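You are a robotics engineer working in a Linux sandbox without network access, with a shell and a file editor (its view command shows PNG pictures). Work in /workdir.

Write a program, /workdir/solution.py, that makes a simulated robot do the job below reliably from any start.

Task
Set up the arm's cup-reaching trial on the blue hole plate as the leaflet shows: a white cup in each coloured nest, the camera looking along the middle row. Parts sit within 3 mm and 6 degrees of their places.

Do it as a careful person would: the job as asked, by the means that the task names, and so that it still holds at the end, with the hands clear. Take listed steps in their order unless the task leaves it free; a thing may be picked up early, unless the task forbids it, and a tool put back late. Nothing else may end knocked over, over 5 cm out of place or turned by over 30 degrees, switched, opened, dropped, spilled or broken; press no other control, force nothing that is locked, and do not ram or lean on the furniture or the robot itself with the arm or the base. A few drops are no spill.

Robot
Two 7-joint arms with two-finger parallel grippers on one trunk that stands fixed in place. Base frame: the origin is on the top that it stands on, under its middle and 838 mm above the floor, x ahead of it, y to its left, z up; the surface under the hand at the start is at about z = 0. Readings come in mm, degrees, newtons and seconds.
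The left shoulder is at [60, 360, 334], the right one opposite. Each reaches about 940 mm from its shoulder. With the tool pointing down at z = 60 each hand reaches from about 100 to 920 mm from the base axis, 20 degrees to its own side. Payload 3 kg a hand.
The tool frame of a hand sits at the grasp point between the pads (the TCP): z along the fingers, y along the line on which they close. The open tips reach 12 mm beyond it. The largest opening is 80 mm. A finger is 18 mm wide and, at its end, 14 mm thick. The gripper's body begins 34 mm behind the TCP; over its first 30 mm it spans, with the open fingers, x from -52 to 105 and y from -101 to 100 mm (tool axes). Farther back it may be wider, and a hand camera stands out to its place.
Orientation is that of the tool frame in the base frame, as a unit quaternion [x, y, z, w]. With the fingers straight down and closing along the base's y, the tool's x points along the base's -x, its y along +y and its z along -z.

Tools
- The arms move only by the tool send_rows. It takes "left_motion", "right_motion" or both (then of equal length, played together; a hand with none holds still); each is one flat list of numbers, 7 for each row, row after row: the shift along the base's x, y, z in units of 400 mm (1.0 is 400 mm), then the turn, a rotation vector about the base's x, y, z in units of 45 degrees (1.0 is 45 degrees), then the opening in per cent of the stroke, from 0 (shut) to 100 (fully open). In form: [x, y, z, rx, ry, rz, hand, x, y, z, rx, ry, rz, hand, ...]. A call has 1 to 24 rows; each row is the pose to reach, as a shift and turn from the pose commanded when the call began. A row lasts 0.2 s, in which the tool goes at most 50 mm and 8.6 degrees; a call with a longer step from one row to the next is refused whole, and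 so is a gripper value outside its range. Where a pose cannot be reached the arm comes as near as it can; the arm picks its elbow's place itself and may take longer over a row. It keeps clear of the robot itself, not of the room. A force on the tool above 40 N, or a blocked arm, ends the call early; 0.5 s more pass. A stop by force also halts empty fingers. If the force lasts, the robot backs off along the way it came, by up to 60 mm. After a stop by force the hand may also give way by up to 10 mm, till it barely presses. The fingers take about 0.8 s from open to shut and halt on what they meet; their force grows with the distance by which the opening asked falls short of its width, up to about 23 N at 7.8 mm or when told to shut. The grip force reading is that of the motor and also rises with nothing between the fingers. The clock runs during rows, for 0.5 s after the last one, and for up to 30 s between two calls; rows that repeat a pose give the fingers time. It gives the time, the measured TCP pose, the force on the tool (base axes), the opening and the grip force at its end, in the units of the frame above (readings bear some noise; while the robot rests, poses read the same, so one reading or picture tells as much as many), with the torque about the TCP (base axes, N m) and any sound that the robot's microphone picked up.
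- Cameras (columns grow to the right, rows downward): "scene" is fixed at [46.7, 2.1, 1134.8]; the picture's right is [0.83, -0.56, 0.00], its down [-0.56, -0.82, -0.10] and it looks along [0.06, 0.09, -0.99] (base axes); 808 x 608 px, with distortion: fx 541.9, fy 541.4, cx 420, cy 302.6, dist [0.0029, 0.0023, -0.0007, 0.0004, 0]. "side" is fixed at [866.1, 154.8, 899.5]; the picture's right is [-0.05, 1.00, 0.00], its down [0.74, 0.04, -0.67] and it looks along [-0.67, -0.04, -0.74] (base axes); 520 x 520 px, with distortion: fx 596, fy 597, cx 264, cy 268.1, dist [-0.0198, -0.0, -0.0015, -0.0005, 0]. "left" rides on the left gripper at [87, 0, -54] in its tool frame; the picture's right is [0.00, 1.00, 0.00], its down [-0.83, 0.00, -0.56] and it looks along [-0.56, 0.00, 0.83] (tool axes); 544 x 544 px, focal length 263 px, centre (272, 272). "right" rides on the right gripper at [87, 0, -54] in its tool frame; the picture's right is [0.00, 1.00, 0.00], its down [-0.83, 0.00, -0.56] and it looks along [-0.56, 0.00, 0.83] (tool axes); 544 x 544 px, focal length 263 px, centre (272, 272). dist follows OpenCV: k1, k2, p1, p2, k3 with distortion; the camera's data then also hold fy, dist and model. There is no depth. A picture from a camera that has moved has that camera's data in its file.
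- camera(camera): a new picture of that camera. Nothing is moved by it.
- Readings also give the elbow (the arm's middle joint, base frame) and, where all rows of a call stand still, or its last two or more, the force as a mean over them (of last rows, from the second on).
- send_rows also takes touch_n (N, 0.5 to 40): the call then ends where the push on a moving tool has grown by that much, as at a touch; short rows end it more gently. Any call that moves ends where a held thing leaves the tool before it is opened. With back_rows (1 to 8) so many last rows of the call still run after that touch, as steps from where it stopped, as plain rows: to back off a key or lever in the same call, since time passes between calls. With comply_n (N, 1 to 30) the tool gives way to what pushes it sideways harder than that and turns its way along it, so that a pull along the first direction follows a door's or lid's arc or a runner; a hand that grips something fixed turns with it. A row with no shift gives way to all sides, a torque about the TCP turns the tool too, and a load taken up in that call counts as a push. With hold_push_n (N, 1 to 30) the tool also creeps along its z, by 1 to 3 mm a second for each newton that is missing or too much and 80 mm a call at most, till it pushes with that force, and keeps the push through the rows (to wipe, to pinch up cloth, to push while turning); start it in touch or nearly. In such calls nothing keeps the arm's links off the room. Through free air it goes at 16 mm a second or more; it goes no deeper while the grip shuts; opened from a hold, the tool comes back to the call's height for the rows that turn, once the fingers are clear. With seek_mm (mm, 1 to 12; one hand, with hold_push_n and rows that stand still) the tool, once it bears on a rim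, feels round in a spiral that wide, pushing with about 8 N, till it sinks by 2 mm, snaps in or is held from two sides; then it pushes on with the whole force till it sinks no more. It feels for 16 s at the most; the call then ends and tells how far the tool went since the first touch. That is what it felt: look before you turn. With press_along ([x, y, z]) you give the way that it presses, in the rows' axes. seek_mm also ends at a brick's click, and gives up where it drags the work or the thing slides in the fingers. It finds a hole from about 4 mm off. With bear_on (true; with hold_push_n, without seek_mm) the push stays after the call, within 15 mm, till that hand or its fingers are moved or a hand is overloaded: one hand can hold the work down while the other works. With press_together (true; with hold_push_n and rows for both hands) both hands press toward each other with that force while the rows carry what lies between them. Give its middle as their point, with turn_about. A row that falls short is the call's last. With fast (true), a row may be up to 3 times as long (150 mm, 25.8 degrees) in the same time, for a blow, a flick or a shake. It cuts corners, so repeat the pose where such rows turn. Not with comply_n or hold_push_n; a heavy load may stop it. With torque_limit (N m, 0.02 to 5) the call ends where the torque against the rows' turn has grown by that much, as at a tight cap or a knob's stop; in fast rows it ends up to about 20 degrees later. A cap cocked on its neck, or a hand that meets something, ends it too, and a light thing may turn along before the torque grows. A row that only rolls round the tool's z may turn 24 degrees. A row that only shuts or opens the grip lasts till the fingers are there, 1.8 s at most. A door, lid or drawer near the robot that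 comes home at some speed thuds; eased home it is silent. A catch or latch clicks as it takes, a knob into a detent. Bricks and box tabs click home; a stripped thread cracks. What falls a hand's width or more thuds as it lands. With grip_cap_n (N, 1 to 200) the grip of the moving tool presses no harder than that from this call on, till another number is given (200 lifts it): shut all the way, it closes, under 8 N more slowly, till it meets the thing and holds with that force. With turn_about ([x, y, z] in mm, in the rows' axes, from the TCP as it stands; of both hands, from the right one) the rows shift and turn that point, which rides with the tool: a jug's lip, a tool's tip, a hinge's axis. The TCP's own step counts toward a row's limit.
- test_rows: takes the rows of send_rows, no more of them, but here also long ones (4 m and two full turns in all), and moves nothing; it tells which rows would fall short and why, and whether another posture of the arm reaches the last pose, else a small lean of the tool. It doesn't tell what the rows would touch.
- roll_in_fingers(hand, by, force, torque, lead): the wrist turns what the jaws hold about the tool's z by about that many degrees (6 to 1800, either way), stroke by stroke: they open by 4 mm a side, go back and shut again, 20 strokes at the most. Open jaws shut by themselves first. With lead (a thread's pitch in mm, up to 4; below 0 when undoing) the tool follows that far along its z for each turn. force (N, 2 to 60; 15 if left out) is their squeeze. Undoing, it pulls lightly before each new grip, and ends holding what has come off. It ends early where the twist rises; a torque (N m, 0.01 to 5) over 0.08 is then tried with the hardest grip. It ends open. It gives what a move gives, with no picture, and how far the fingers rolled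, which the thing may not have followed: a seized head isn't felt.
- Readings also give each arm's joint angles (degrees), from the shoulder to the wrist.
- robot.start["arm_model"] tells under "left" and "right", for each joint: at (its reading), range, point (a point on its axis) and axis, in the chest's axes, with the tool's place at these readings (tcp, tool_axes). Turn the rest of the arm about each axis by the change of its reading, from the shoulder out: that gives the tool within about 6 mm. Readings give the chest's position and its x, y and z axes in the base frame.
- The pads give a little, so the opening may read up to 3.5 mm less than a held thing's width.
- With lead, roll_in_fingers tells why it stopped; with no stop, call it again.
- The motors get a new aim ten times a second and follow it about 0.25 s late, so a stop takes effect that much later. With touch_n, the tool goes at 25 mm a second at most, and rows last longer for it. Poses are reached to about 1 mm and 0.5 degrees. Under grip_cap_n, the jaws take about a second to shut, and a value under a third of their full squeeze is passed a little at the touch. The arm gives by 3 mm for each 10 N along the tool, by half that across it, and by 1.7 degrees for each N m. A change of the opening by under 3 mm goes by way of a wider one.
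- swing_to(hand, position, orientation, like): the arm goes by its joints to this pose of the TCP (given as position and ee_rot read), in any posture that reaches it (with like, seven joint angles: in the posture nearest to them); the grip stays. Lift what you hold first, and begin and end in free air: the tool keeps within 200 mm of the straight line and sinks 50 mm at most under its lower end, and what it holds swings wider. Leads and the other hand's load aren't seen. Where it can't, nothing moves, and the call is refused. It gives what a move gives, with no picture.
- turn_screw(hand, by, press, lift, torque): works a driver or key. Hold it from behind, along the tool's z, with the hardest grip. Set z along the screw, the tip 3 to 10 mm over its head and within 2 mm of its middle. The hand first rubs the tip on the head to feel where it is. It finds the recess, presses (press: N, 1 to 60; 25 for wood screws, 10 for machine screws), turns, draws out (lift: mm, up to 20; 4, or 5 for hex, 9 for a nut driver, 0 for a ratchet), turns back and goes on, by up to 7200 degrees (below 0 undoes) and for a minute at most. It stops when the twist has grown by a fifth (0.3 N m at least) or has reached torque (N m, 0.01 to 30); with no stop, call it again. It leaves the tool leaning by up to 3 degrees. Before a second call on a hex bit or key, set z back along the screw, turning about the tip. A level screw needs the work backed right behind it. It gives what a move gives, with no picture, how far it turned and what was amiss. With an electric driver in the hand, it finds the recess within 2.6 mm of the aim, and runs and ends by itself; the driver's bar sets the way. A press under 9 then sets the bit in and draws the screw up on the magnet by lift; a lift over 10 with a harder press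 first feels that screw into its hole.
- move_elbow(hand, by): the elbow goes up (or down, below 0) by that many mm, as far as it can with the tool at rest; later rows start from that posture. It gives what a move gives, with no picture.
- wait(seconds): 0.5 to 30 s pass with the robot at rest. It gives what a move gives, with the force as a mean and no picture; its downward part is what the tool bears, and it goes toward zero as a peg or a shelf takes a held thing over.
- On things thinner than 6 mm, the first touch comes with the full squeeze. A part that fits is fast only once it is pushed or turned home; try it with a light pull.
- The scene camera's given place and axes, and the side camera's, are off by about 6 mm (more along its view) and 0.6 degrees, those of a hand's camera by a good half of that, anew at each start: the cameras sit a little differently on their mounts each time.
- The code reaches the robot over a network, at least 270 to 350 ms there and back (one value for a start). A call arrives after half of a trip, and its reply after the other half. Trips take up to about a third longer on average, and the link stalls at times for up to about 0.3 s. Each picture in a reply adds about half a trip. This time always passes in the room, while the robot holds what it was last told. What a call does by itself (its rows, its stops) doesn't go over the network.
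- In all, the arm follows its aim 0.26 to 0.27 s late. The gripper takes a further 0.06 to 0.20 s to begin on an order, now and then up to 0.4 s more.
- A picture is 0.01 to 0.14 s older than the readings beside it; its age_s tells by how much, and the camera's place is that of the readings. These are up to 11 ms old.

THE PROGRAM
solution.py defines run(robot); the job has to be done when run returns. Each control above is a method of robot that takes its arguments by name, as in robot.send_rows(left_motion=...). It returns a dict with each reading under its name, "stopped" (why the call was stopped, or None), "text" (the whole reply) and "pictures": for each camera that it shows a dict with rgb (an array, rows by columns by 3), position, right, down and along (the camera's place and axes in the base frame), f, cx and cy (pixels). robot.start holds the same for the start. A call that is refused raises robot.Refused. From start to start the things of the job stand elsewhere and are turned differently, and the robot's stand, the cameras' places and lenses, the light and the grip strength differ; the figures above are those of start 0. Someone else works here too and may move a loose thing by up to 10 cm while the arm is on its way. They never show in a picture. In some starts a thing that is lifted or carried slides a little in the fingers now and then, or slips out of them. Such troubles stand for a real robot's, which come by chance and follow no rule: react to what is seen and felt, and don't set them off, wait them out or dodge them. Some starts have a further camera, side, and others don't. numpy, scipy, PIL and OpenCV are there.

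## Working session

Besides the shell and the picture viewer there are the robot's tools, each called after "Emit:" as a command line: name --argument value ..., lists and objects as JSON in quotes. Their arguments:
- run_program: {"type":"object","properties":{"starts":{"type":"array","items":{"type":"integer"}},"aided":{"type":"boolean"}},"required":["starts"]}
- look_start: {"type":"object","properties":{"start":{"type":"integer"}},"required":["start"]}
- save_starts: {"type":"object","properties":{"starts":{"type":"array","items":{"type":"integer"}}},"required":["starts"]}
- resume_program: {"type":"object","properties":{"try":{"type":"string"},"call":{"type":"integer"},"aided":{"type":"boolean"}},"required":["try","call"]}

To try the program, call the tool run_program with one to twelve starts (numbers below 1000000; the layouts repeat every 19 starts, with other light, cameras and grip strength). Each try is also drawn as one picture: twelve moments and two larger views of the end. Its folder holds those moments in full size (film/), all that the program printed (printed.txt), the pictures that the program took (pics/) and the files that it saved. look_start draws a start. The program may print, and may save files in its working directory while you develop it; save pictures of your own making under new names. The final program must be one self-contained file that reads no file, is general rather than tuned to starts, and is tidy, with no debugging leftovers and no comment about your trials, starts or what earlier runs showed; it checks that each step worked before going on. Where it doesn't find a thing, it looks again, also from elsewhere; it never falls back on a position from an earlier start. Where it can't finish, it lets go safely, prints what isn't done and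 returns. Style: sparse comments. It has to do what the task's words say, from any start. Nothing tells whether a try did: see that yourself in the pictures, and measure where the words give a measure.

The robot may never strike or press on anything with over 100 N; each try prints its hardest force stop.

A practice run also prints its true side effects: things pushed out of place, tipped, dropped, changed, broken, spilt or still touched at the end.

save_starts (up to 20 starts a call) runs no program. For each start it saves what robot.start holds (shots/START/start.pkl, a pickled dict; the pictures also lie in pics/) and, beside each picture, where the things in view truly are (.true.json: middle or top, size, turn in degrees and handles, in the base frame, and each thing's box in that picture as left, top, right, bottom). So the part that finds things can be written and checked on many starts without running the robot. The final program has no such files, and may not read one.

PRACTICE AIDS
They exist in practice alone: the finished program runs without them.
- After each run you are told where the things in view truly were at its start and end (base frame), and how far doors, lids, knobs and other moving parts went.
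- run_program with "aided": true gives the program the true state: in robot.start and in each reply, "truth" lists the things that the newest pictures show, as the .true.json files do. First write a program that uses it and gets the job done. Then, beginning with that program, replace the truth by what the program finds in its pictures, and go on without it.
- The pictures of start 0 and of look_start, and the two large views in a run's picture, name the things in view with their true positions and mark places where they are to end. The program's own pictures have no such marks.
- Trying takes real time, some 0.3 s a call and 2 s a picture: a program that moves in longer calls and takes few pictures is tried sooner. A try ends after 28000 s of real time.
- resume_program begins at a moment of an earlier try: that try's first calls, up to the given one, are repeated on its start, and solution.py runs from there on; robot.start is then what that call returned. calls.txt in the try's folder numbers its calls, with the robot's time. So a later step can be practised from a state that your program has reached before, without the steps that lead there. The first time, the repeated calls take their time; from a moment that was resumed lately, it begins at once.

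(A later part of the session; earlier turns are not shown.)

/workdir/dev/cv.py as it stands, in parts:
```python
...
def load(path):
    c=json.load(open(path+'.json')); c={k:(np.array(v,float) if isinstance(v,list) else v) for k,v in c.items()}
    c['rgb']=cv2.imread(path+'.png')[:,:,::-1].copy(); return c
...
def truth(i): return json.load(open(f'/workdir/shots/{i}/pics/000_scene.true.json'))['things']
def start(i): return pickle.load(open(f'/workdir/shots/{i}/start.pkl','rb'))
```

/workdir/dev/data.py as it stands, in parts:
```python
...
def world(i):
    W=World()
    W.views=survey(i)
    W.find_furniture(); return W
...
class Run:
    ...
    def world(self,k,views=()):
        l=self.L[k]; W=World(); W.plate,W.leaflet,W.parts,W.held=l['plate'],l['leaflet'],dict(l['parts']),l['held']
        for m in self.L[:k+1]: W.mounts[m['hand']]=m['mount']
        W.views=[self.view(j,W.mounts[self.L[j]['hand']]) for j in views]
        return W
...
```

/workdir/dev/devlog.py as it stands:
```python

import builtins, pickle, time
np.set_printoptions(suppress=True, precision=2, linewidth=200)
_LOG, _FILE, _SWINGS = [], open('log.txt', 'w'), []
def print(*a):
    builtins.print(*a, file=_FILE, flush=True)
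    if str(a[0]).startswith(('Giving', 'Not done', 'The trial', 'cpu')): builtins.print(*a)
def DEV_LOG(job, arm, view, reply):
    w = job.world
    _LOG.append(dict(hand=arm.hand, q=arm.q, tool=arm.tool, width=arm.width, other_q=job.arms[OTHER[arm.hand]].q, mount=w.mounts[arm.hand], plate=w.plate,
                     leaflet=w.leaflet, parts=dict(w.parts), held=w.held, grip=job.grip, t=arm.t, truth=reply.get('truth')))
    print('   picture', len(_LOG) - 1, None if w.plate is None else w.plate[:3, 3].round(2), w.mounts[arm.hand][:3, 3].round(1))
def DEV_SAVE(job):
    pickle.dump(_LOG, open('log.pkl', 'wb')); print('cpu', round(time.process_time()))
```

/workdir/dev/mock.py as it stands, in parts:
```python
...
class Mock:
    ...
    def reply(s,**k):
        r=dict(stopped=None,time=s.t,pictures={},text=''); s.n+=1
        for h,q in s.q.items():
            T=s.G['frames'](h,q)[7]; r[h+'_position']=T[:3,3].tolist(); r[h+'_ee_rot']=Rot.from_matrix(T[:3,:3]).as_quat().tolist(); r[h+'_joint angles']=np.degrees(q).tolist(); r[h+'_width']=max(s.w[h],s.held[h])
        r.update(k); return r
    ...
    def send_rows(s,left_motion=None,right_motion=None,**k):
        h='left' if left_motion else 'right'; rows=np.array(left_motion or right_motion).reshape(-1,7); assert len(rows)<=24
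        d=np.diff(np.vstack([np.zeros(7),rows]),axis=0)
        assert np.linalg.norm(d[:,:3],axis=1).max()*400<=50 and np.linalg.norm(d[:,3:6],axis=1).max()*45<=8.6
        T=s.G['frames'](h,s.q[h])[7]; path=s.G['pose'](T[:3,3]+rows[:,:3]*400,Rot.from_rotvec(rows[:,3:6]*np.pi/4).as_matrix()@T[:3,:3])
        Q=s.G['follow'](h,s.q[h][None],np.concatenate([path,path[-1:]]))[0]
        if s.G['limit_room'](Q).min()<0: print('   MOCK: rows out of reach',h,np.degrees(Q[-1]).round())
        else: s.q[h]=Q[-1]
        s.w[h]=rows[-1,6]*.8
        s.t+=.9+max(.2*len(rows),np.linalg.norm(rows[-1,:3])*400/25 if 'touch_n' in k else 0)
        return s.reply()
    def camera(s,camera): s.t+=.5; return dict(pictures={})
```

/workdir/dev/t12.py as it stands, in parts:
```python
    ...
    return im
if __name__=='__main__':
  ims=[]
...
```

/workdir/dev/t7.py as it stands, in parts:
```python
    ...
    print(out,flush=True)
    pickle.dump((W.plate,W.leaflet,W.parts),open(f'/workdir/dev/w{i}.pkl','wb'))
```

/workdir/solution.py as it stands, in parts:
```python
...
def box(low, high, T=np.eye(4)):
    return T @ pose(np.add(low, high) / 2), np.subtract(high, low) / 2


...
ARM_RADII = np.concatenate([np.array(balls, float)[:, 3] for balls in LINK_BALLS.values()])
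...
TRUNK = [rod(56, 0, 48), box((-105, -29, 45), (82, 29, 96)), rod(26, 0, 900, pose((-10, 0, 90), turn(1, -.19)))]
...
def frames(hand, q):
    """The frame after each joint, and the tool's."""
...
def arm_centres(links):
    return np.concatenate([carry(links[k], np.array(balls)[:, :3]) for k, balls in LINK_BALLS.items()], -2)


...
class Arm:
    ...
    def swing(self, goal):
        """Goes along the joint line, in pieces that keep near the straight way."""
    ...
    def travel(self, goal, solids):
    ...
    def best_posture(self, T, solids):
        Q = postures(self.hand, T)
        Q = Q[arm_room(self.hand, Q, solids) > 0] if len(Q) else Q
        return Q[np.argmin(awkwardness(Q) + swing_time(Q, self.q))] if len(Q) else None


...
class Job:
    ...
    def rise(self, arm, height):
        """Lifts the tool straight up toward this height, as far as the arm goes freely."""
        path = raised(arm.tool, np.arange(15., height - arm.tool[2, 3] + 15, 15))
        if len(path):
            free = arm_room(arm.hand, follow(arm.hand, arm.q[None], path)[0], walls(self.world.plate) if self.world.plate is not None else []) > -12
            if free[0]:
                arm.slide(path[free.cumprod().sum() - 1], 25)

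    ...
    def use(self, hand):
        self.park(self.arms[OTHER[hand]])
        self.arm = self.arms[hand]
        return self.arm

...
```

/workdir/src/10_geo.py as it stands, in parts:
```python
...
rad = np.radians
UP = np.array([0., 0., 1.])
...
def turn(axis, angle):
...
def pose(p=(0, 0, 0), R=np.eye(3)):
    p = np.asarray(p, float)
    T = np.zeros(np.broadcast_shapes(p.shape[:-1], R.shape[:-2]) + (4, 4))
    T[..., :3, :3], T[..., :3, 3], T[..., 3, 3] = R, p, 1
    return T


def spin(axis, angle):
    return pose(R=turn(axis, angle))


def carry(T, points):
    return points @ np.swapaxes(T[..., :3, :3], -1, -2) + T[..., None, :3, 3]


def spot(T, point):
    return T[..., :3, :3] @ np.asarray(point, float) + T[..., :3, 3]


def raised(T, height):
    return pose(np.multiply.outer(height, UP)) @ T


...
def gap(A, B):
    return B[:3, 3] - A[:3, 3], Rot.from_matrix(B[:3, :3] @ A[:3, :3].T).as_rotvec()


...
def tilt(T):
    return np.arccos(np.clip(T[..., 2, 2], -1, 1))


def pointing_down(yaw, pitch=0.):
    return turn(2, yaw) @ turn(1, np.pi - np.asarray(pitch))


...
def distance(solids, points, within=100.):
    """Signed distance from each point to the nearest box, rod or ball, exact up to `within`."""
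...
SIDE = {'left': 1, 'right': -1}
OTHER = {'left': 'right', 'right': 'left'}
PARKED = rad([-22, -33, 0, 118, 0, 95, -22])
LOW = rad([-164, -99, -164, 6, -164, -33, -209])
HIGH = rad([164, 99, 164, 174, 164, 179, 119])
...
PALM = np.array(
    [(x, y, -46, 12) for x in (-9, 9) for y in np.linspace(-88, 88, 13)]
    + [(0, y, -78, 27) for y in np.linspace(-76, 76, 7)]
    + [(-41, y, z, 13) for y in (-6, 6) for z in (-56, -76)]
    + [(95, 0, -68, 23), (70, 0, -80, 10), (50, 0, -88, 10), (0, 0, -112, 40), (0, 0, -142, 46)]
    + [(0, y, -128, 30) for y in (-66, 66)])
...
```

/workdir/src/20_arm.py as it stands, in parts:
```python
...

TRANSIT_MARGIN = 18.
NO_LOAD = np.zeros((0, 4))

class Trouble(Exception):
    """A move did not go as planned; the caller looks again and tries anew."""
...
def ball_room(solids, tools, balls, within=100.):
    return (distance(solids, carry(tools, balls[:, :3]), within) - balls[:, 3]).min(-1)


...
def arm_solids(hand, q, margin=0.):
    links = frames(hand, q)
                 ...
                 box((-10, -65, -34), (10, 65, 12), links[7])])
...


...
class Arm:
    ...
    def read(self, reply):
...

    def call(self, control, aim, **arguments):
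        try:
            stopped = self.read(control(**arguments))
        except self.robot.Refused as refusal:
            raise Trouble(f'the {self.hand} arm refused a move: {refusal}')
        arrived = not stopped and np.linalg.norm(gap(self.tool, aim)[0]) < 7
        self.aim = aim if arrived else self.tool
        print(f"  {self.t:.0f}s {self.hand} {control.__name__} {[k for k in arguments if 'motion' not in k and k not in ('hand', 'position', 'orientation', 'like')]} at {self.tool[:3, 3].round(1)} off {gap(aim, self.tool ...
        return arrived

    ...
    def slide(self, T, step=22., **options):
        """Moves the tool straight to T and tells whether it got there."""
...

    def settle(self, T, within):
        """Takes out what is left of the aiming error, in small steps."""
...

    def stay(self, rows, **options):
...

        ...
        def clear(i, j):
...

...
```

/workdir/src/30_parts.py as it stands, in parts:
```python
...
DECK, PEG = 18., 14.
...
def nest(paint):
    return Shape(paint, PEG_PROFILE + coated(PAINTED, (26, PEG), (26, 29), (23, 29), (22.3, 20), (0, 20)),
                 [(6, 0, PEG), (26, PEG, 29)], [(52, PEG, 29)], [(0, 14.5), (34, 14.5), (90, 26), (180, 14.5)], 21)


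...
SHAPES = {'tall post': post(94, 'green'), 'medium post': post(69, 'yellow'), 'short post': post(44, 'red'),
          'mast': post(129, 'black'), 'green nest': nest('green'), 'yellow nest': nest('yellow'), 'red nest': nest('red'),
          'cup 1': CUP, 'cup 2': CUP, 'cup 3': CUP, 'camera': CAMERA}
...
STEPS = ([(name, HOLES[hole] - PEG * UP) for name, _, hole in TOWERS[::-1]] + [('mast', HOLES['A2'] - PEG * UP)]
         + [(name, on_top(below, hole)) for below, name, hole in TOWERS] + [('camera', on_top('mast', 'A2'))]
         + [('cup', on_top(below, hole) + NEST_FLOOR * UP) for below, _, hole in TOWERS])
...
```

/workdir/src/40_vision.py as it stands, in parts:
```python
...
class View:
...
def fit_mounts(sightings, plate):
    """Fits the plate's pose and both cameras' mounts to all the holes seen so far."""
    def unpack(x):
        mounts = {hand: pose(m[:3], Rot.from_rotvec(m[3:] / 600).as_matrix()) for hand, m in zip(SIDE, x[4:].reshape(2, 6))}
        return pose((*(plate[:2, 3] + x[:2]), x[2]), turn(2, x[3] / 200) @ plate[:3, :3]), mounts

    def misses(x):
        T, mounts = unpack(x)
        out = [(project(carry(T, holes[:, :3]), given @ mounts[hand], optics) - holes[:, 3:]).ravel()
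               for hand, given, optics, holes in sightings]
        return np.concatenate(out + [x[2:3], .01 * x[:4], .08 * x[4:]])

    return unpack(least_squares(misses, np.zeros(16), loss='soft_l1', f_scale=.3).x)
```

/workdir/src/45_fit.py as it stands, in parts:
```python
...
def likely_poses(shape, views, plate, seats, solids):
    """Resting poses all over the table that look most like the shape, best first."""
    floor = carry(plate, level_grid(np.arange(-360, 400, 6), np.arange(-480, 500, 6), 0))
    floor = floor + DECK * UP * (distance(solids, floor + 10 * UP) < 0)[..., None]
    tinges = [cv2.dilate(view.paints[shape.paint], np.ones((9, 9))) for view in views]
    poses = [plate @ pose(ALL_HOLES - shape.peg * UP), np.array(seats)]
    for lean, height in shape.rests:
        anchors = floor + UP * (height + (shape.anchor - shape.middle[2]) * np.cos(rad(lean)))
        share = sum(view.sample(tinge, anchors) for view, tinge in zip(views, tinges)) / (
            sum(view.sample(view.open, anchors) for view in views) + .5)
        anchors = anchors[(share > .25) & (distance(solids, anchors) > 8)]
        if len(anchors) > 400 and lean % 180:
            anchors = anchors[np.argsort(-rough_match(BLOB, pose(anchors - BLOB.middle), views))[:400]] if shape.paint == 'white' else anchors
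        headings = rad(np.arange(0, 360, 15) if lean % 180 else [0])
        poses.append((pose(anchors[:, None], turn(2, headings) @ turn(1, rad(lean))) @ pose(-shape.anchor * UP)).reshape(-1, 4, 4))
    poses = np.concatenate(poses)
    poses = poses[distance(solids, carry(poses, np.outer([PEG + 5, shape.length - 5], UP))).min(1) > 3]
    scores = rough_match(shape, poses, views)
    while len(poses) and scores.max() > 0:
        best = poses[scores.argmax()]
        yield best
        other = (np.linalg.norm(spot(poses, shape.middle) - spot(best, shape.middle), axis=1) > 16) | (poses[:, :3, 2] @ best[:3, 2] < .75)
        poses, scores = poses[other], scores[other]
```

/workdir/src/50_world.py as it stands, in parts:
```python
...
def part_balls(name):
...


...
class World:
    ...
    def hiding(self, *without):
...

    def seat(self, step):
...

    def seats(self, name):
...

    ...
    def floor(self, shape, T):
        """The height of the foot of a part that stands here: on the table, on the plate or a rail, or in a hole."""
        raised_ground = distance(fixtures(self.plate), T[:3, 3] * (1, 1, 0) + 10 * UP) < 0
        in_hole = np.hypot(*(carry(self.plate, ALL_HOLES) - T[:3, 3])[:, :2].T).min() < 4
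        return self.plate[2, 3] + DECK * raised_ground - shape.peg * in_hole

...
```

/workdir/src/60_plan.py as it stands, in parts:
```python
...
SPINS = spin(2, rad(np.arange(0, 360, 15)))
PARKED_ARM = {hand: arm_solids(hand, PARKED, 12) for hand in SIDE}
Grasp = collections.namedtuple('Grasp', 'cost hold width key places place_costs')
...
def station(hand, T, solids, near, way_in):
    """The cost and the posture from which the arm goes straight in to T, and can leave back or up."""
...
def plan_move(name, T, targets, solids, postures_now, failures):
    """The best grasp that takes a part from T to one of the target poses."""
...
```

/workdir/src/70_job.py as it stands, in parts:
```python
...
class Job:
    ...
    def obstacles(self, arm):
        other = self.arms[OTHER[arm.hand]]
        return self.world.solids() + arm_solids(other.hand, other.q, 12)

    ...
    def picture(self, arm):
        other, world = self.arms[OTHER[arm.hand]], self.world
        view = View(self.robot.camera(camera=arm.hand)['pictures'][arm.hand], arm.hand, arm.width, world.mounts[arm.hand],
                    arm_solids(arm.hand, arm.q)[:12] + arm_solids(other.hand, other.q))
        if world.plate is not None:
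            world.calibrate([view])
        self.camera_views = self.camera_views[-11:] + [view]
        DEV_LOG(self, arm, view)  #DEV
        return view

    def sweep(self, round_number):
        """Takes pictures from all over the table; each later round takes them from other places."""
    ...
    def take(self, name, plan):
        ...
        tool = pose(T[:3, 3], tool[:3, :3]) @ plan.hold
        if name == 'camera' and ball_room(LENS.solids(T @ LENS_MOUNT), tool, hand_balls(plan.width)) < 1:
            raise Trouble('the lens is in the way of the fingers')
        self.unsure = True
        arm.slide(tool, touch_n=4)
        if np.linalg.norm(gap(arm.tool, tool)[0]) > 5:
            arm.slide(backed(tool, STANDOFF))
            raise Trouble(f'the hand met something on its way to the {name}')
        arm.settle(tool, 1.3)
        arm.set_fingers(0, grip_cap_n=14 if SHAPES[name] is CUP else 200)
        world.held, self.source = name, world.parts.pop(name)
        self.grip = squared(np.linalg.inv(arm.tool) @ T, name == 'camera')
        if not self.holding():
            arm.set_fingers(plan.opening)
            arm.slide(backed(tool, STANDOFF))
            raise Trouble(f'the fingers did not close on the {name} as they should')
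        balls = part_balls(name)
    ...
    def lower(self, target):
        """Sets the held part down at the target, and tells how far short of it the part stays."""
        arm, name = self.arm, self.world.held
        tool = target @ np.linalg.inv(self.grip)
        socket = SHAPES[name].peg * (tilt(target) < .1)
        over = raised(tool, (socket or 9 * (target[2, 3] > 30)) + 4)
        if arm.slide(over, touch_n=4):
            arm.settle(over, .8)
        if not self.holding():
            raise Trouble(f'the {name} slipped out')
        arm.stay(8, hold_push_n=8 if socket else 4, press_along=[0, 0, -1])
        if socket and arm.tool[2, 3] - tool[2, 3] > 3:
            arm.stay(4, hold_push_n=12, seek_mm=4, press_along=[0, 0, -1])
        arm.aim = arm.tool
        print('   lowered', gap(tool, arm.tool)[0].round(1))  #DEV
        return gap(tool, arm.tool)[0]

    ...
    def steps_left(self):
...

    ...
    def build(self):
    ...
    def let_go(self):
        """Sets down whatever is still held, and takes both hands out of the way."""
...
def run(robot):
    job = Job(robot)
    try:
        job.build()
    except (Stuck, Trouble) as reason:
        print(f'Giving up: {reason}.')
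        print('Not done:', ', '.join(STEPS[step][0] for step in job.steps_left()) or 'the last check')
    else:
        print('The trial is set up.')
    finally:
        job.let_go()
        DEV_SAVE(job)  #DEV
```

```bash
cd /workdir; python3 - <<'EOF'
import re
def sub(f,a,b,n=1):
    s=open(f).read(); assert s.count(a)>=1,(f,a); open(f,'w').write(s.replace(a,b) if n==0 else s.replace(a,b,n))
sub('src/20_arm.py',"TRANSIT_MARGIN = 18.\n","TRANSIT_MARGIN, ARMS_APART = 18., 80.\n")
sub('src/70_job.py',"arm_solids(other.hand, other.q, 12)","arm_solids(other.hand, other.q, ARMS_APART)")
sub('src/60_plan.py',"arm_solids(hand, PARKED, 12)","arm_solids(hand, PARKED, ARMS_APART)")
sub('src/45_fit.py',"distance(solids, anchors) > 8)","distance(solids, anchors) > 6)")
sub('src/40_vision.py',"x[4:].reshape(2, 6))}\n        return pose((*(plate[:2, 3] + x[:2]), x[2]), turn(2, x[3] / 200) @ plate[:3, :3]), mounts","x[3:].reshape(2, 6))}\n        return pose((*(plate[:2, 3] + x[:2]), 0), turn(2, x[2] / 200) @ plate[:3, :3]), mounts")
sub('src/40_vision.py',"out + [x[2:3], .01 * x[:4], .08 * x[4:]]","out + [.01 * x[:3], .08 * x[3:]]")
sub('src/40_vision.py',"np.zeros(16)","np.zeros(15)")
sub('src/50_world.py',"return self.plate[2, 3] + DECK * raised_ground","return DECK * raised_ground")
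sub('src/30_parts.py',"[(6, 0, PEG), (26, PEG, 29)], [(52, PEG, 29)]","[(6, 0, PEG), (26, PEG, 29)], [(52, PEG, 29), (12, 0, PEG)]")
sub('src/70_job.py',"""        view = View(self.robot.camera(camera=arm.hand)['pictures'][arm.hand], arm.hand""","""        reply = self.robot.camera(camera=arm.hand)
        view = View(reply['pictures'][arm.hand], arm.hand""")
sub('src/70_job.py',"DEV_LOG(self, arm, view)","DEV_LOG(self, arm, view, reply)")
sub('src/70_job.py',"arm.stay(8, hold_push_n","arm.stay(11, hold_push_n")
sub('src/70_job.py',"arm.settle(tool, 1.3)","arm.settle(tool, 1.8)")
sub('src/20_arm.py',"""            raise Trouble(f'the {self.hand} arm refused""","""            print('REFUSED', np.degrees(self.q).round(), np.round(arguments.get('like', 0)))  #DEV
            raise Trouble(f'the {self.hand} arm refused""")
sub('src/20_arm.py',"{control.__name__} {[k for k in arguments if 'motion' not in k and k not in ('hand', 'position', 'orientation', 'like')]}","{'swing' if 'like' in arguments else 'rows'} {' '.join(k[:5] for k in arguments if 'motion' not in k and k not in ('hand', 'position', 'orientation', 'like'))}")
EOF
cat > dev/sim.py <<'EOF'
"""planner-level simulation: perfect perception, kinematic robot.  sim.py layouts... | sim.py drop seed n"""
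from data import *
from mock import Mock
import builtins
G=globals(); import data
VERB=[0]
def quiet(*a):
    s=' '.join(map(str,a))
    if VERB[0]>1 or (VERB[0] and not s.startswith('  ')): builtins.print(s)
    elif not s.startswith(('  ','MOVE','The trial')): NOTES.append(s)
data.print=quiet; NOTES=[]
data.DEV_SAVE=lambda j:None
data.fit_in_hand=lambda name,tool,grip,view,solids:(grip,1.)
data.fit_lens=lambda T,*a:(T,1.)
class Sim(Job):
    def picture(s,arm): return None
    def survey(s):
        s.sweep(0); s.unsure=False
        if s.world.plate is None: s.world.plate,s.world.leaflet,s.world.parts=s.truth
    def check(s,name,arm): pass
    def holding(s): return s.world.held is not None
    def lower(s,target):
        s.arm.slide(target@np.linalg.inv(s.grip)); s.moves.append(f"{s.world.held[0]+s.world.held.split()[-1][0]}:{s.arm.hand[0]}{s.plan.cost:.1f}"+('' if any(np.linalg.norm(gap(target,x)[0])<1 for x in s.world.seats(s.world.held)) else f'*{np.degrees(tilt(target)):.0f}')); return np.zeros(3)
def simulate(i,change=None,quick=False):
    r=Mock(data.__dict__,i); j=Sim(r); j.moves=[]; j.truth=list(pickle.load(open(f'/workdir/dev/w{i}.pkl','rb'))); j.truth[0][2,3]=0; NOTES.clear()
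    if change: change(j)
    t0=time.time()
    if quick:
        j.sweep=lambda n:[]
        for h,a in j.arms.items(): r.q[h]=PARKED.copy()
        r.start=r.reply(); j.arms={h:Arm(r,h) for h in SIDE}; j.arm=j.arms['right']; j.rise=lambda *a:None
    try: j.build(); res='ok'
    except (Stuck,Trouble) as e: res='STUCK '+str(e)
    j.let_go()
    print(i,res,f'{r.t:.0f}s cpu {time.time()-t0:.0f}',' '.join(j.moves),NOTES,flush=True); return j
def fallen(name,lean,rng):
    """everything else done (or, for parts with later steps, those left where they were); this part lies somewhere"""
    def change(j):
        W=World(); W.plate,W.leaflet,W.parts=j.truth; sh=SHAPES[name]; cups=iter(['cup 1','cup 2','cup 3'])
        order=[next(cups) if k=='cup' else k for k,_ in STEPS]; me=order.index(name)
        for k,n in enumerate(order[:me]): W.parts[n]=W.seat(k)
        h=dict(sh.rests)[lean]
        for _ in range(999):
            p=W.plate@pose((rng.uniform(-220,180),rng.uniform(-330,380),0))
            T=pose(p[:3,3]+h*UP,turn(2,rng.uniform(0,7))@turn(1,rad(lean))@turn(2,rng.uniform(0,7)))@pose(-sh.middle)
            B=part_balls(name)[:,:3]; T=raised(T,-carry(T,B)[:,2].min())
            if np.all(np.abs(spot(np.linalg.inv(W.plate),p[:3,3])[:2])<(60,115)): T=raised(T,18.)
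            if distance(W.hiding(name),carry(T,B)).min()>-.5: break
        W.parts[name]=T; print(name,lean,spot(T,sh.middle).round(),end=' ')
        j.steps_left=lambda:[k for k in Job.steps_left(j) if k<=me]
    return change
if __name__=='__main__':
    a=sys.argv[1:]
    if a[0]=='-v': VERB[0]=1; a=a[1:]
    if a[0]=='drop':
        for seed in range(int(a[3]),int(a[4])):
            rng=np.random.default_rng(seed); simulate(seed%19,fallen(a[1],int(a[2]),rng),True)
    else:
        for i in map(int,a): simulate(i)
EOF
export OMP_NUM_THREADS=1 OPENBLAS_NUM_THREADS=1; (timeout 550 python3 dev/sim.py 0 1 2 3 4 5 6 7 8 9 > /tmp/a.txt 2>&1 &) ; timeout 550 python3 dev/sim.py 10 11 12 13 14 15 16 17 18 > /tmp/b.txt 2>&1; cat /tmp/a.txt /tmp/b.txt | cut -c1-400
```

```text
0 ok 355s cpu 62 tp:r9.4 mp:r2.3*90 mp:r6.5 sp:r1.6 mm:r1.0 rn:r2.9 yn:r3.6 gn:r3.0 cc:r4.2 cc:r3.0 c3:l8.9 c2:l1.0 c1:l1.0 []
1 ok 324s cpu 55 sp:l1.5*0 tp:l1.2 mp:l1.9 sp:l1.3 mm:l1.3 rn:r2.6 yn:l8.1 gn:l2.3 cc:l3.8 c3:r2.2 c1:r1.4 c2:r1.6 []
2 ok 297s cpu 50 tp:l0.9 mp:l0.4 sp:l2.7 mm:l1.4 rn:r2.4 yn:r2.1 gn:r2.2 cc:r1.3 c3:l4.4 c1:l2.3 c2:r3.0 []
   MOCK: rows out of reach right [  56.   21.  -36.  162.  137.   12. -114.]
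   MOCK: rows out of reach right [  52.  -16.  -40.  163.  146.  -23. -137.]
10 ok 373s cpu 73 tp:l1.8*90 tp:l5.9 mp:l3.2 sp:r7.2*90 sp:r4.7 mm:r1.2 rn:l8.8 yn:l1.8 gn:l1.8 cc:l2.0 c2:l1.3 c1:l0.9 c3:r3.6 ['the hand met something as it left the short post', 'no clear way for the right arm', 'no clear way for the right arm', 'no clear way for the right arm', 'no clear way for the right arm']
   MOCK: rows out of reach left [  62.  100.   14.   -3.   10.  111. -112.]
   MOCK: rows out of reach left [-221. -156. -221.  -51. -221.  -90. -266.]
11 ok 399s cpu 71 tp:l0.9 mp:l1.3 sp:l1.1 yn:l3.2*0 mm:l1.3 rn:l1.4 yn:l1.3 gn:r2.7 cc:l8.1*93 cc:r7.8 cc:r1.4 c2:r2.0 c3:r3.0 c1:r1.8 ['the hand met something on its way to the camera']
12 ok 308s cpu 62 tp:l1.0 mp:l8.5 sp:l3.5 mm:l1.2 rn:l1.4 yn:l7.7 gn:r4.4 cc:l5.0 c3:r1.9 c1:r1.5 c2:r1.7 []
13 ok 325s cpu 54 tp:l2.9*90 tp:l6.1 mp:l1.0 sp:r4.8 mm:r1.3 rn:r4.1 yn:r1.4 gn:r2.2 cc:r1.8 c2:l4.6 c1:l1.2 c3:r7.4 []
14 ok 319s cpu 48 tp:l1.5 mp:l0.6 sp:l1.1 mm:l1.3 rn:l1.4 yn:r4.6 gn:l2.5 cc:l5.7 cc:l1.7 c3:l4.0 c1:l1.3 c2:r3.2 []
15 ok 335s cpu 58 tp:l0.9 mp:r9.0 sp:l3.6 mm:l1.2 rn:l1.4 yn:l2.3 gn:r3.2 cc:l9.2 cc:l2.2 c1:l1.1 c3:r2.2 c2:r3.1 ['no clear way for the right arm']
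   MOCK: rows out of reach left [ 91.  35. -48. 146.  -5.  25.  91.]
16 ok 375s cpu 89 tp:l1.8*90 tp:l5.8 mp:l1.0 sp:l1.6 mm:l1.3 rn:l1.5 yn:l2.2 gn:l1.6 cc:l12.7*93 cc:r7.5 cc:r1.7 c3:r1.4 c1:r1.6 c2:l4.5 []
17 ok 276s cpu 39 tp:l0.9 mp:l0.8 sp:l1.4 mm:l1.2 rn:l1.6 yn:l1.8 gn:l1.8 cc:l7.3 c3:r2.3 c2:r2.8 c1:r1.6 []
```

```bash
cd /workdir; cat /tmp/a.txt | cut -c1-300; export OMP_NUM_THREADS=1 OPENBLAS_NUM_THREADS=1; (timeout 200 python3 -u dev/sim.py -v 3 > /tmp/a.txt 2>&1 &) ; timeout 200 python3 -u dev/sim.py -v 10 11 > /tmp/b.txt 2>&1; sleep 45; cat /tmp/a.txt /tmp/b.txt | cut -c1-200
```

```text
0 ok 355s cpu 62 tp:r9.4 mp:r2.3*90 mp:r6.5 sp:r1.6 mm:r1.0 rn:r2.9 yn:r3.6 gn:r3.0 cc:r4.2 cc:r3.0 c3:l8.9 c2:l1.0 c1:l1.0 []
1 ok 324s cpu 55 sp:l1.5*0 tp:l1.2 mp:l1.9 sp:l1.3 mm:l1.3 rn:r2.6 yn:l8.1 gn:l2.3 cc:l3.8 c3:r2.2 c1:r1.4 c2:r1.6 []
2 ok 297s cpu 50 tp:l0.9 mp:l0.4 sp:l2.7 mm:l1.4 rn:r2.4 yn:r2.1 gn:r2.2 cc:r1.3 c3:l4.4 c1:l2.3 c2:r3.0 []
MOVE tall post left 2.2 to [ 265. -100.    4.] 24 hold [ 0.  0. 74.] 20.0 open 40
MOVE medium post left 14.9 to [265.  10.   4.] 24 hold [ 5.  3. 69.] 50.0 open 40
MOVE short post right 9.9 to [155. -45.   4.] 24 hold [ 0.  0. 34.] 10.0 open 40
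MOVE mast right 2.5 to [210. 120.   4.] 24 hold [  0.   0. 109.] 20.0 open 40
MOVE yellow nest left 9.0 to [265.  10.  59.] 24 hold [-6. -1. 29.] 60.0 open 66
MOVE red nest right 3.2 to [155. -45.  34.] 24 hold [ 0.  0. 22.] 0.0 open 66
MOVE green nest right 2.6 to [ 265. -100.   84.] 24 hold [-2.  0. 21.] 30.0 open 66
MOVE camera left 7.1 to [210. 120. 119.] 24 hold [-1.  2. 51.] 30.0 open 54.4
MOVE camera left 3.3 to [210. 120. 119.] 24 hold [ 0.  0. 56.] 20.0 open 54.4
MOVE camera left 3.6 to [210. 120. 119.] 24 hold [ 0.  0. 56.] 20.0 open 54.4
MOVE camera left 3.6 to [210. 120. 119.] 24 hold [ 0.  0. 56.] 20.0 open 54.4
MOVE camera left 3.6 to [210. 120. 119.] 24 hold [ 0.  0. 56.] 20.0 open 54.4
MOVE camera left 3.6 to [210. 120. 119.] 24 hold [ 0.  0. 56.] 20.0 open 54.4
MOVE camera left 3.6 to [210. 120. 119.] 24 hold [ 0.  0. 56.] 20.0 open 54.4
MOVE camera left 3.6 to [210. 120. 119.] 24 hold [ 0.  0. 56.] 20.0 open 54.4
MOVE camera left 3.6 to [210. 120. 119.] 24 hold [ 0.  0. 56.] 20.0 open 54.4
MOVE camera left 3.6 to [210. 120. 119.] 24 hold [ 0.  0. 56.] 20.0 open 54.4
MOVE camera left 3.6 to [210. 120. 119.] 24 hold [ 0.  0. 56.] 20.0 open 54.4
MOVE camera left 3.6 to [210. 120. 119.] 24 hold [ 0.  0. 56.] 20.0 open 54.4
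MOVE camera left 3.6 to [210. 120. 119.] 24 hold [ 0.  0. 56.] 20.0 open 54.4
MOVE camera left 3.6 to [210. 120. 119.] 24 hold [ 0.  0. 56.] 20.0 open 54.4
MOVE tall post left 1.8 to [293.  10.  31.] 2 hold [-7.  0. 50.] 90.0 open 40
MOVE tall post left 5.9 to [ 365. -100.    4.] 24 hold [-5.  0. 62.] 50.0 open 40
MOVE medium post left 3.2 to [365.  10.   4.] 24 hold [ 0.  0. 45.] 40.0 open 40
MOVE short post right 7.2 to [ 288. -365.   13.] 2 hold [-7.  0. 22.] 100.0 open 40
   MOCK: rows out of reach right [  56.   21.  -36.  162.  137.   12. -114.]
   MOCK: rows out of reach right [  52.  -16.  -40.  163.  146.  -23. -137.]
the hand met something as it left the short post
no clear way for the right arm
no clear way for the right arm
no clear way for the right arm
no clear way for the right arm
MOVE short post right 4.7 to [255. -45.   4.] 24 hold [ 0.  0. 40.] 40.0 open 40
MOVE mast right 1.2 to [309. 120.   4.] 24 hold [  0.   0. 109.] 10.0 open 40
MOVE red nest left 8.8 to [255. -45.  34.] 24 hold [ 0.  0. 25.] 0.0 open 66
MOVE yellow nest left 1.8 to [365.  10.  59.] 24 hold [ 0.  0. 22.] 10.0 open 66
MOVE green nest left 1.8 to [ 365. -100.   84.] 24 hold [ 0.  0. 22.] 10.0 open 66
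MOVE camera left 2.0 to [309. 120. 119.] 1 hold [ 0.  0. 56.] 0.0 open 54.4
MOVE cup 2 left 1.3 to [255. -45.  54.] 24 hold [ 0.  0. 41.] 0.0 open 66
MOVE cup 1 left 0.9 to [365.  10.  79.] 24 hold [ 0.  0. 37.] 10.0 open 66
MOVE cup 3 right 3.6 to [ 365. -100.  104.] 24 hold [ 0.  0. 41.] 40.0 open 66
10 ok 373s cpu 71 tp:l1.8*90 tp:l5.9 mp:l3.2 sp:r7.2*90 sp:r4.7 mm:r1.2 rn:l8.8 yn:l1.8 gn:l1.8 cc:l2.0 c2:l1.3 c1:l0.9 c3:r3.6 []
MOVE tall post left 0.9 to [ 365. -100.    4.] 24 hold [ 0.  0. 74.] 0.0 open 40
MOVE medium post left 1.3 to [365.  10.   4.] 24 hold [ 0.  0. 45.] 10.0 open 40
MOVE short post left 1.1 to [255. -45.   4.] 24 hold [ 0.  0. 34.] 0.0 open 40
MOVE yellow nest left 3.2 to [ 205. -215.    4.] 96 hold [-2. -1. 25.] 30.0 open 66
MOVE mast left 1.3 to [310. 120.   4.] 24 hold [  0.   0. 109.] 0.0 open 40
MOVE red nest left 1.4 to [255. -45.  34.] 24 hold [ 0.  0. 22.] 0.0 open 66
MOVE yellow nest left 1.3 to [365.  10.  59.] 24 hold [ 0.  0. 22.] 10.0 open 66
MOVE green nest right 2.7 to [ 365. -100.   84.] 24 hold [ 0.  0. 22.] 0.0 open 66
MOVE camera left 8.1 to [ 272. -275.   24.] 1 hold [-5.  5. 22.] 90.0 open 53.6
MOVE camera left 7.6 to [310. 120. 119.] 24 hold [-6.  1. 26.] 60.0 open 59.6
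   MOCK: rows out of reach left [  62.  100.   14.   -3.   10.  111. -112.]
   MOCK: rows out of reach left [-221. -156. -221.  -51. -221.  -90. -266.]
the hand met something on its way to the camera
MOVE camera right 7.8 to [310. 120. 119.] 24 hold [-6.  1. 26.] 60.0 open 59.6
MOVE camera right 1.4 to [310. 120. 119.] 1 hold [ 0.  0. 56.] 0.0 open 54.4
MOVE cup 2 right 2.0 to [255. -45.  54.] 24 hold [ 0.  0. 37.] 0.0 open 66
MOVE cup 3 right 3.0 to [365.  10.  79.] 24 hold [ 0.  0. 41.] 40.0 open 66
MOVE cup 1 right 1.8 to [ 365. -100.  104.] 24 hold [ 0.  0. 37.] 10.0 open 66
11 ok 399s cpu 68 tp:l0.9 mp:l1.3 sp:l1.1 yn:l3.2*0 mm:l1.3 rn:l1.4 yn:l1.3 gn:r2.7 cc:l8.1*93 cc:r7.8 cc:r1.4 c2:r2.0 c3:r3.0 c1:r1.8 []
```

```bash
cd /workdir; sed -i 's/LOW = rad(\[-164, -99, -164, 6,/LOW = rad([-164, -99, -164, 38,/' src/10_geo.py; sed -i "s/print('   MOCK: rows out of reach',h,np.degrees(Q\[-1\]).round())/print('   MOCK: rows out of reach',h,np.degrees(s.q[h]).round(),'\\\\n',np.degrees(Q).round())/" dev/mock.py; export OMP_NUM_THREADS=1 OPENBLAS_NUM_THREADS=1; cat > dev/u4.py <<'EOF'
from sim import *
def ch(j):
    W=World(); W.plate,W.leaflet,W.parts=j.truth
    for k,(n,_) in enumerate(STEPS[:8]): W.parts[n]=W.seat(k)
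    solids=W.solids('camera')
    for yaw in range(0,360,30):
        T=W.seat(7)@spin(2,rad(yaw)); p=plan_move('camera',T,W.seat(7)[None],solids,{h:PARKED for h in SIDE},[]); print(yaw,p.hand,round(p.cost,1),None if p.entry is None else np.degrees(p.entry).round())
    for h in SIDE:
      for yaw in range(0,360,45):
        T=pose(spot(W.seat(7),(0,0,56)),pointing_down(rad(yaw))); c,q=station(h,T,solids,PARKED,backed); print(h,yaw,round(c,1),None if q is None else np.degrees(q).round(), ball_room(PARKED_ARM[OTHER[h]],T,PALM).round())
    sys.exit()
simulate(3,ch)
EOF
python3 dev/u4.py &  timeout 200 python3 -u dev/sim.py 10 > /tmp/b.txt 2>&1; wait; cat /tmp/b.txt | cut -c1-200
```

```text
0 right 1.9 [ 46.  -1.  27. 134.   1.  47. -33.]
30 right 2.0 [ 46.  -1.  26. 134.   1.  47. -63.]
60 right 2.3 [ 58.  -2.  11. 135.  14.  46. -91.]
90 left 3.1 [ 43. -27.   6. 158.  15.  67.  25.]
120 left 3.6 [ 33. -26.   6. 160.  28.  68.  36.]
150 left 6.9 [  7. -47.  37. 165.  46.  74.  41.]
180 left 9.5 [117. -79. -60. 166. -59.  86.  -0.]
210 left 9.7 [117. -79. -60. 166. -59.  86.  45.]
240 left 9.8 [ 122.  -87.  -63.  165.  -63.   94. -117.]
270 left 6.5 [138. -75. -59. 163. -65. 103. -27.]
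300 left 3.7 [ 74. -27.   5. 161. -25.  65. -42.]
330 left 2.8 [ 48. -29.  20. 159.  -3.  64. -38.]
left 0 6.4 [104. -62. -50. 168. -46.  70.  94.] 54.0
left 45 11.7 [ 122.  -87.  -63.  165.  -63.   94. -207.] 54.0
left 90 4.2 [ 122.  -87.  -63.  165.  -63.   94. -162.] 54.0
left 135 4.2 [ 122.  -87.  -63.  165.  -63.   94. -116.] 54.0
left 180 4.2 [122. -88. -63. 165. -63.  95. -71.] 54.0
left 225 4.3 [117. -79. -60. 166. -59.  86. -30.] 54.0
left 270 4.3 [117. -79. -60. 166. -59.  86.  15.] 54.0
left 315 4.4 [123. -89. -63. 165. -64.  95.  64.] 54.0
right 0 inf None -3.0
right 45 inf None -17.0
right 90 inf None 17.0
right 135 0.6 [ 47.  -1.  26. 134.   1.  47. -63.] 29.0
right 180 inf None -3.0
right 225 inf None -17.0
right 270 inf None 9.0
right 315 inf None -11.0
   MOCK: rows out of reach right [ 56.   2. -36. 168. 119.  -3. -99.] 
 [[-221. -156. -221.  -19. -221.  -90. -266.]
 [-221. -156. -221.  -19. -221.  -90. -266.]
 [  56.   21.  -36.  162.  137.   12. -114.]
 [  56.   21.  -36.  162.  137.   12. -114.]]
   MOCK: rows out of reach right [ 56.   2. -36. 168. 119.  -3. -99.] 
 [[  56.   -1.  -35.  169.  114.   -4.  -94.]
 [-221. -156. -221.  -19. -221.  -90. -266.]
 [-221. -156. -221.  -19. -221.  -90. -266.]
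 [-221. -156. -221.  -19. -221.  -90. -266.]
 [  74.  -25.  -56.  168.  122.  -29. -109.]
 [  73.  -27.  -55.  168.  123.  -30. -110.]
 [  73.  -27.  -55.  168.  123.  -30. -110.]]
10 ok 373s cpu 69 tp:l1.8*90 tp:l5.9 mp:l3.2 sp:r7.2*90 sp:r4.7 mm:r1.2 rn:l8.8 yn:l1.8 gn:l1.8 cc:l2.0 c2:l1.3 c1:l0.9 c3:r3.6 ['the hand met something as it left the short post', 'no clear way for t
```

```bash
cd /workdir; cat > dev/ex2.py <<'EOF'

def run(robot):
    job = Job(robot); out = []
    for arm in job.arms.values():
        job.rise(arm, 330)
        if arm.tool[0, 3] > 520: arm.slide(pose((500, arm.tool[1, 3], 350), arm.tool[:3, :3]))
    hand = 'right' if robot.start['left_position'][0] > 540 else 'left'
    arm = job.use(hand); o = arm_solids(OTHER[hand], job.arms[OTHER[hand]].q); s = -SIDE[hand]
    arm.travel(arm.best_posture(pose((300, 0, 300), pointing_down(0.)), []), job.world.solids())
    rng = np.random.default_rng(int(robot.start['left_position'][0]))
    def room(q):
        links = frames(hand, q); a = np.array([distance([x], arm_centres(links), 400) - ARM_RADII for x in o]); p = np.array([distance([x], carry(links[7], PALM[:, :3]), 400) - PALM[:, 3] for x in o])
        return a.min().round(), np.unravel_index(a.argmin(), a.shape), p.min().round(), np.unravel_index(p.argmin(), p.shape)
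    for trial in range(22):
        z = rng.choice([105, 105, 150, 220]); yaw = rng.uniform(0, 6.28); az = rng.uniform(-.2, 1.45); lean = rng.uniform(0, .6) * (trial % 2); la = rng.uniform(0, 6.28)
        R = turn(2, la) @ turn(1, lean) @ turn(2, -la) @ pointing_down(yaw); back = None
        for r in range(400, 100, -10):
            T = pose((60 + r * np.cos(az), s * (360 - r * np.sin(az)), z + 60 * lean + 60 * (r * np.cos(az) > 230)), R)
            q = arm.best_posture(T, TRUNK + [box((430, -300, 0), (900, 300, 260))])
            if q is None or T[0, 3] > 340: continue
            a, ia, p, ip = room(q)
            if min(a, p) > 105: continue
            if min(a, p) < 12: break
            try:
                if back is None:
                    arm.travel(q, TRUNK + [(x, h + 30) for x, h in o] + [box((430, -300, 0), (900, 300, 260)), box((-900, -900, 0), (900, 900, 80))]); back = q
                elif np.abs(q - arm.q).max() > .6: break
                else: arm.swing(q)
                ok = 1
            except Trouble as t:
                ok = 0 if 'refused' in str(t) else -1
            print('RES', trial, ok, T[:3, 3].round(), a, tuple(map(int, ia)), p, tuple(map(int, ip)), back is not None); out.append((hand, trial, ok, q, job.arms[OTHER[hand]].q))
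            if ok < 1: break
        with contextlib.suppress(Trouble):
            if back is not None: arm.swing(back); job.rise(arm, 260)
    pickle.dump(out, open('ex.pkl', 'wb'))
EOF
cat src/*.py dev/devlog.py dev/ex2.py > solution.py
```

```text
(no output)
```

Emit:
run_program --starts '[2,9]' --aided true

```text
start 2: the program ran to its end; ended at 328 s after 213 calls; force stops 1, the hardest at 42 N; side effects: none; picture: runs/014_start2/film.png
truly, at the start (base frame, mm): short post middle [76.0, -132.0, 22.0], turned 164.0 degrees; red cup nest middle [169.0, 100.0, 15.0], turned -14.0 degrees; white trial cup middle [73.0, 205.0, 25.0], turned 48.0 degrees; medium post middle [192.0, -81.0, 35.0], turned -43.0 degrees; yellow cup nest middle [422.0, 41.0, 14.0], turned -150.0 degrees; white trial cup middle [310.0, 371.0, 25.0], turned 6.0 degrees; tall post middle [123.0, -60.0, 47.0], turned -69.0 degrees; green cup nest middle [508.0, 291.0, 15.0], turned 119.0 degrees; white trial cup middle [292.0, 272.0, 25.0], turned 157.0 degrees; camera mast middle [415.0, -215.0, 69.0], turned -90.0 degrees; white trial camera middle [429.0, 172.0, 39.0], turned -70.0 degrees; leaflet middle [609.0, -5.0, 133.0], turned -82.0 degrees; cell camera head middle [877.0, 431.0, 123.0], turned to 0.0 degrees (shut -90.0, open 90.0); cell camera lens middle [898.0, 406.0, 132.0], turned to -0.1 degrees (shut -15.0, open 60.0); camera lead middle [802.0, 521.0, 19.0]; cell camera middle [876.0, 452.0, 87.0], turned -90.0 degrees
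truly, at the end (base frame, mm): short post middle [76.0, -132.0, 22.0], turned 164.0 degrees; red cup nest middle [169.0, 100.0, 15.0], turned -14.0 degrees; white trial cup middle [-10.0, 161.0, 25.0], turned 41.0 degrees; medium post middle [192.0, -81.0, 35.0], turned -43.0 degrees; yellow cup nest middle [422.0, 41.0, 14.0], turned -150.0 degrees; white trial cup middle [310.0, 371.0, 25.0], turned 6.0 degrees; tall post middle [123.0, -60.0, 47.0], turned -69.0 degrees; green cup nest middle [508.0, 291.0, 15.0], turned 119.0 degrees; white trial cup middle [292.0, 272.0, 25.0], turned 157.0 degrees; camera mast middle [415.0, -215.0, 69.0], turned -90.0 degrees; white trial camera middle [429.0, 172.0, 39.0], turned -70.0 degrees; leaflet middle [609.0, -5.0, 133.0], turned -82.0 degrees
truly, parts that move: cell camera head turns from -90 (shut) to 90 (open) degrees: 0 at the start, 0 to 0 on the way, 0 at the end; cell camera lens turns from -15 (shut) to 60 (open) degrees: -0.1 at the start, -0.1 to -0.1 on the way, -0.1 at the end; tester lid clamp turns from 0 (shut) to 90 (open) degrees: 90 at the start, 90 to 90 on the way, 90 at the end

start 9: the program ran to its end; ended at 347 s after 230 calls; force stops 0; side effects: none; picture: runs/014_start9/film.png
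truly, at the start (base frame, mm): short post middle [183.0, 63.0, 22.0], turned -141.0 degrees; red cup nest middle [431.0, 81.0, 15.0], turned 148.0 degrees; white trial cup middle [169.0, 149.0, 25.0], turned -98.0 degrees; medium post middle [433.0, -9.0, 35.0], turned -139.0 degrees; yellow cup nest middle [307.0, 199.0, 14.0], turned 156.0 degrees; white trial cup middle [269.0, 347.0, 25.0], turned -66.0 degrees; tall post middle [319.0, -174.0, 47.0], turned 52.0 degrees; green cup nest middle [53.0, 149.0, 15.0], turned -92.0 degrees; white trial cup middle [480.0, 305.0, 25.0], turned 31.0 degrees; camera mast middle [415.0, -215.0, 69.0], turned -90.0 degrees; white trial camera middle [386.0, 186.0, 29.0], turned -179.0 degrees; leaflet middle [620.0, -47.0, 133.0], turned -81.0 degrees
truly, at the end (base frame, mm): short post middle [183.0, 63.0, 22.0], turned -141.0 degrees; red cup nest middle [431.0, 81.0, 15.0], turned 148.0 degrees; white trial cup middle [169.0, 149.0, 25.0], turned -98.0 degrees; medium post middle [433.0, -9.0, 35.0], turned -139.0 degrees; yellow cup nest middle [307.0, 199.0, 14.0], turned 156.0 degrees; white trial cup middle [269.0, 347.0, 25.0], turned -66.0 degrees; tall post middle [319.0, -174.0, 47.0], turned 52.0 degrees; green cup nest middle [53.0, 149.0, 15.0], turned -92.0 degrees; white trial cup middle [480.0, 305.0, 25.0], turned 31.0 degrees; camera mast middle [415.0, -215.0, 69.0], turned -90.0 degrees; white trial camera middle [386.0, 186.0, 29.0], turned -179.0 degrees
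```

```bash
cd /workdir; for s in 2 9; do grep RES runs/014_start$s/log.txt | awk '{if($2!=p&&l)print l; if($3!=1){print; l=""} else l=$0; p=$2} END{print l}'; done; grep -n -B3 -A2 "stopped" runs/014_start2/log.txt | cut -c1-200 | head -30
```

```text
RES 0 1 [199. 246. 220.] 33.0 (0, 22) 18.0 (0, 34) True
RES 1 1 [153.  64. 158.] 153.0 (0, 22) 105.0 (0, 43) True
RES 2 0 [325. 269. 165.] 19.0 (0, 16) 107.0 (0, 42) True
RES 3 -1 [199. 140. 135.] 164.0 (0, 22) 105.0 (0, 32) False
RES 4 0 [256. 260. 150.] 17.0 (0, 17) 32.0 (0, 43) True
RES 5 0 [128. 183. 110.] 23.0 (0, 21) 23.0 (0, 42) True
RES 6 0 [144. 190. 105.] 13.0 (0, 21) 42.0 (0, 41) True
RES 7 1 [100. 195. 138.] 66.0 (0, 22) 13.0 (0, 42) True
RES 8 0 [263. 215. 150.] 26.0 (0, 17) 70.0 (23, 37) True
RES 9 1 [194. 293. 256.] 63.0 (28, 20) 16.0 (23, 0) True
RES 10 1 [300. 290. 165.] 18.0 (0, 17) 64.0 (0, 43) True
RES 12 0 [163. 200. 105.] 15.0 (0, 21) 27.0 (0, 42) True
RES 13 1 [293. 302. 292.] 41.0 (0, 17) 61.0 (0, 26) True
RES 14 0 [157. 196. 150.] 16.0 (0, 22) 22.0 (0, 41) True
RES 15 0 [196. 126. 128.] 14.0 (0, 20) 64.0 (0, 41) True
RES 16 0 [ 93. 173. 105.] 14.0 (0, 21) 13.0 (23, 37) True
RES 17 0 [152. 182. 155.] 16.0 (0, 22) 23.0 (0, 41) True
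RES 19 0 [311. 262. 168.] 12.0 (0, 17) 98.0 (0, 42) True
RES 20 0 [264. 279. 105.] 12.0 (0, 17) 55.0 (23, 32) True
RES 21 0 [287. 196. 132.] 20.0 (0, 17) 77.0 (0, 43) True

RES 0 0 [ 263. -307.  105.] 70.0 (2, 21) 91.0 (2, 41) True
RES 1 1 [ 168. -203.  112.] 36.0 (2, 21) 18.0 (23, 37) True
RES 2 0 [ 309. -344.  210.] 85.0 (28, 20) 87.0 (2, 43) True
RES 3 0 [ 290. -347.  111.] 85.0 (2, 18) 63.0 (23, 37) True
RES 4 0 [ 297. -397.  165.] 90.0 (2, 18) 123.0 (23, 43) True
RES 5 1 [ 168. -338.  255.] 87.0 (28, 20) 13.0 (2, 35) True
RES 6 0 [ 101. -174.  105.] 14.0 (2, 21) 43.0 (2, 41) True
RES 7 1 [ 164. -111.  134.] 14.0 (2, 20) 60.0 (2, 41) True
RES 8 0 [ 311. -293.  165.] 88.0 (2, 18) 98.0 (2, 43) True
RES 9 0 [ 234. -242.  108.] 49.0 (2, 21) 71.0 (2, 41) True
RES 10 1 [ 200. -190.  150.] 49.0 (2, 22) 16.0 (2, 42) True
RES 11 1 [ 169. -192.  168.] 73.0 (2, 22) 17.0 (2, 42) True
RES 12 1 [ 188. -234.  150.] 14.0 (2, 22) 21.0 (2, 41) True
RES 13 1 [ 144. -114.  220.] 94.0 (2, 22) 41.0 (2, 32) True
RES 14 0 [ 140. -177.  105.] 23.0 (2, 21) 29.0 (2, 42) True
RES 15 0 [ 279. -240.  113.] 78.0 (2, 21) 98.0 (2, 42) True
RES 16 0 [ 269. -343.  220.] 91.0 (2, 18) 46.0 (2, 32) True
RES 17 1 [ 232. -308.  242.] 105.0 (2, 22) 15.0 (2, 25) True
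RES 18 0 [ 141. -188.  105.] 13.0 (2, 21) 36.0 (2, 42) True
RES 19 -1 [186. -66. 176.] 111.0 (2, 21) 97.0 (2, 37) True
RES 20 1 [ 131. -120.  220.] 85.0 (2, 22) 31.0 (2, 32) True
RES 21 0 [ 157. -162.  173.] 26.0 (2, 22) 31.0 (2, 41) True

41-  47s right rows  at [334.  265.3 270.3] off [-0.3 -0.7  0.4] 0.0 w 79.9 F [0.2, 0.0, 0.3] 
42-  50s right swing  at [ 637.7 -118.   516.2] off [-0.3  1.8  0.4] 0.3 w 79.9 F [-0.8, -0.1, 0.0] 
43-  54s right swing  at [ 716.5 -252.7  318.3] off [-0.6  0.1  0.1] 0.3 w 79.9 F [-1.6, -0.4, 0.8] 
44:  56s right swing  at [ 728.5 -296.8  310.7] off [ -9.3  74.8 -64.6] 19.2 w 79.9 F [-0.3, 0.0, -0.1] stopped (right hand): the force on the tool passed its limit
45-RES 3 -1 [199. 140. 135.] 164.0 (0, 22) 105.0 (0, 32) False
46-  60s right swing  at [336.8 219.7 310.6] off [0.5 0.3 0.6] 0.2 w 79.9 F [0.1, -0.6, -0.3] 
```

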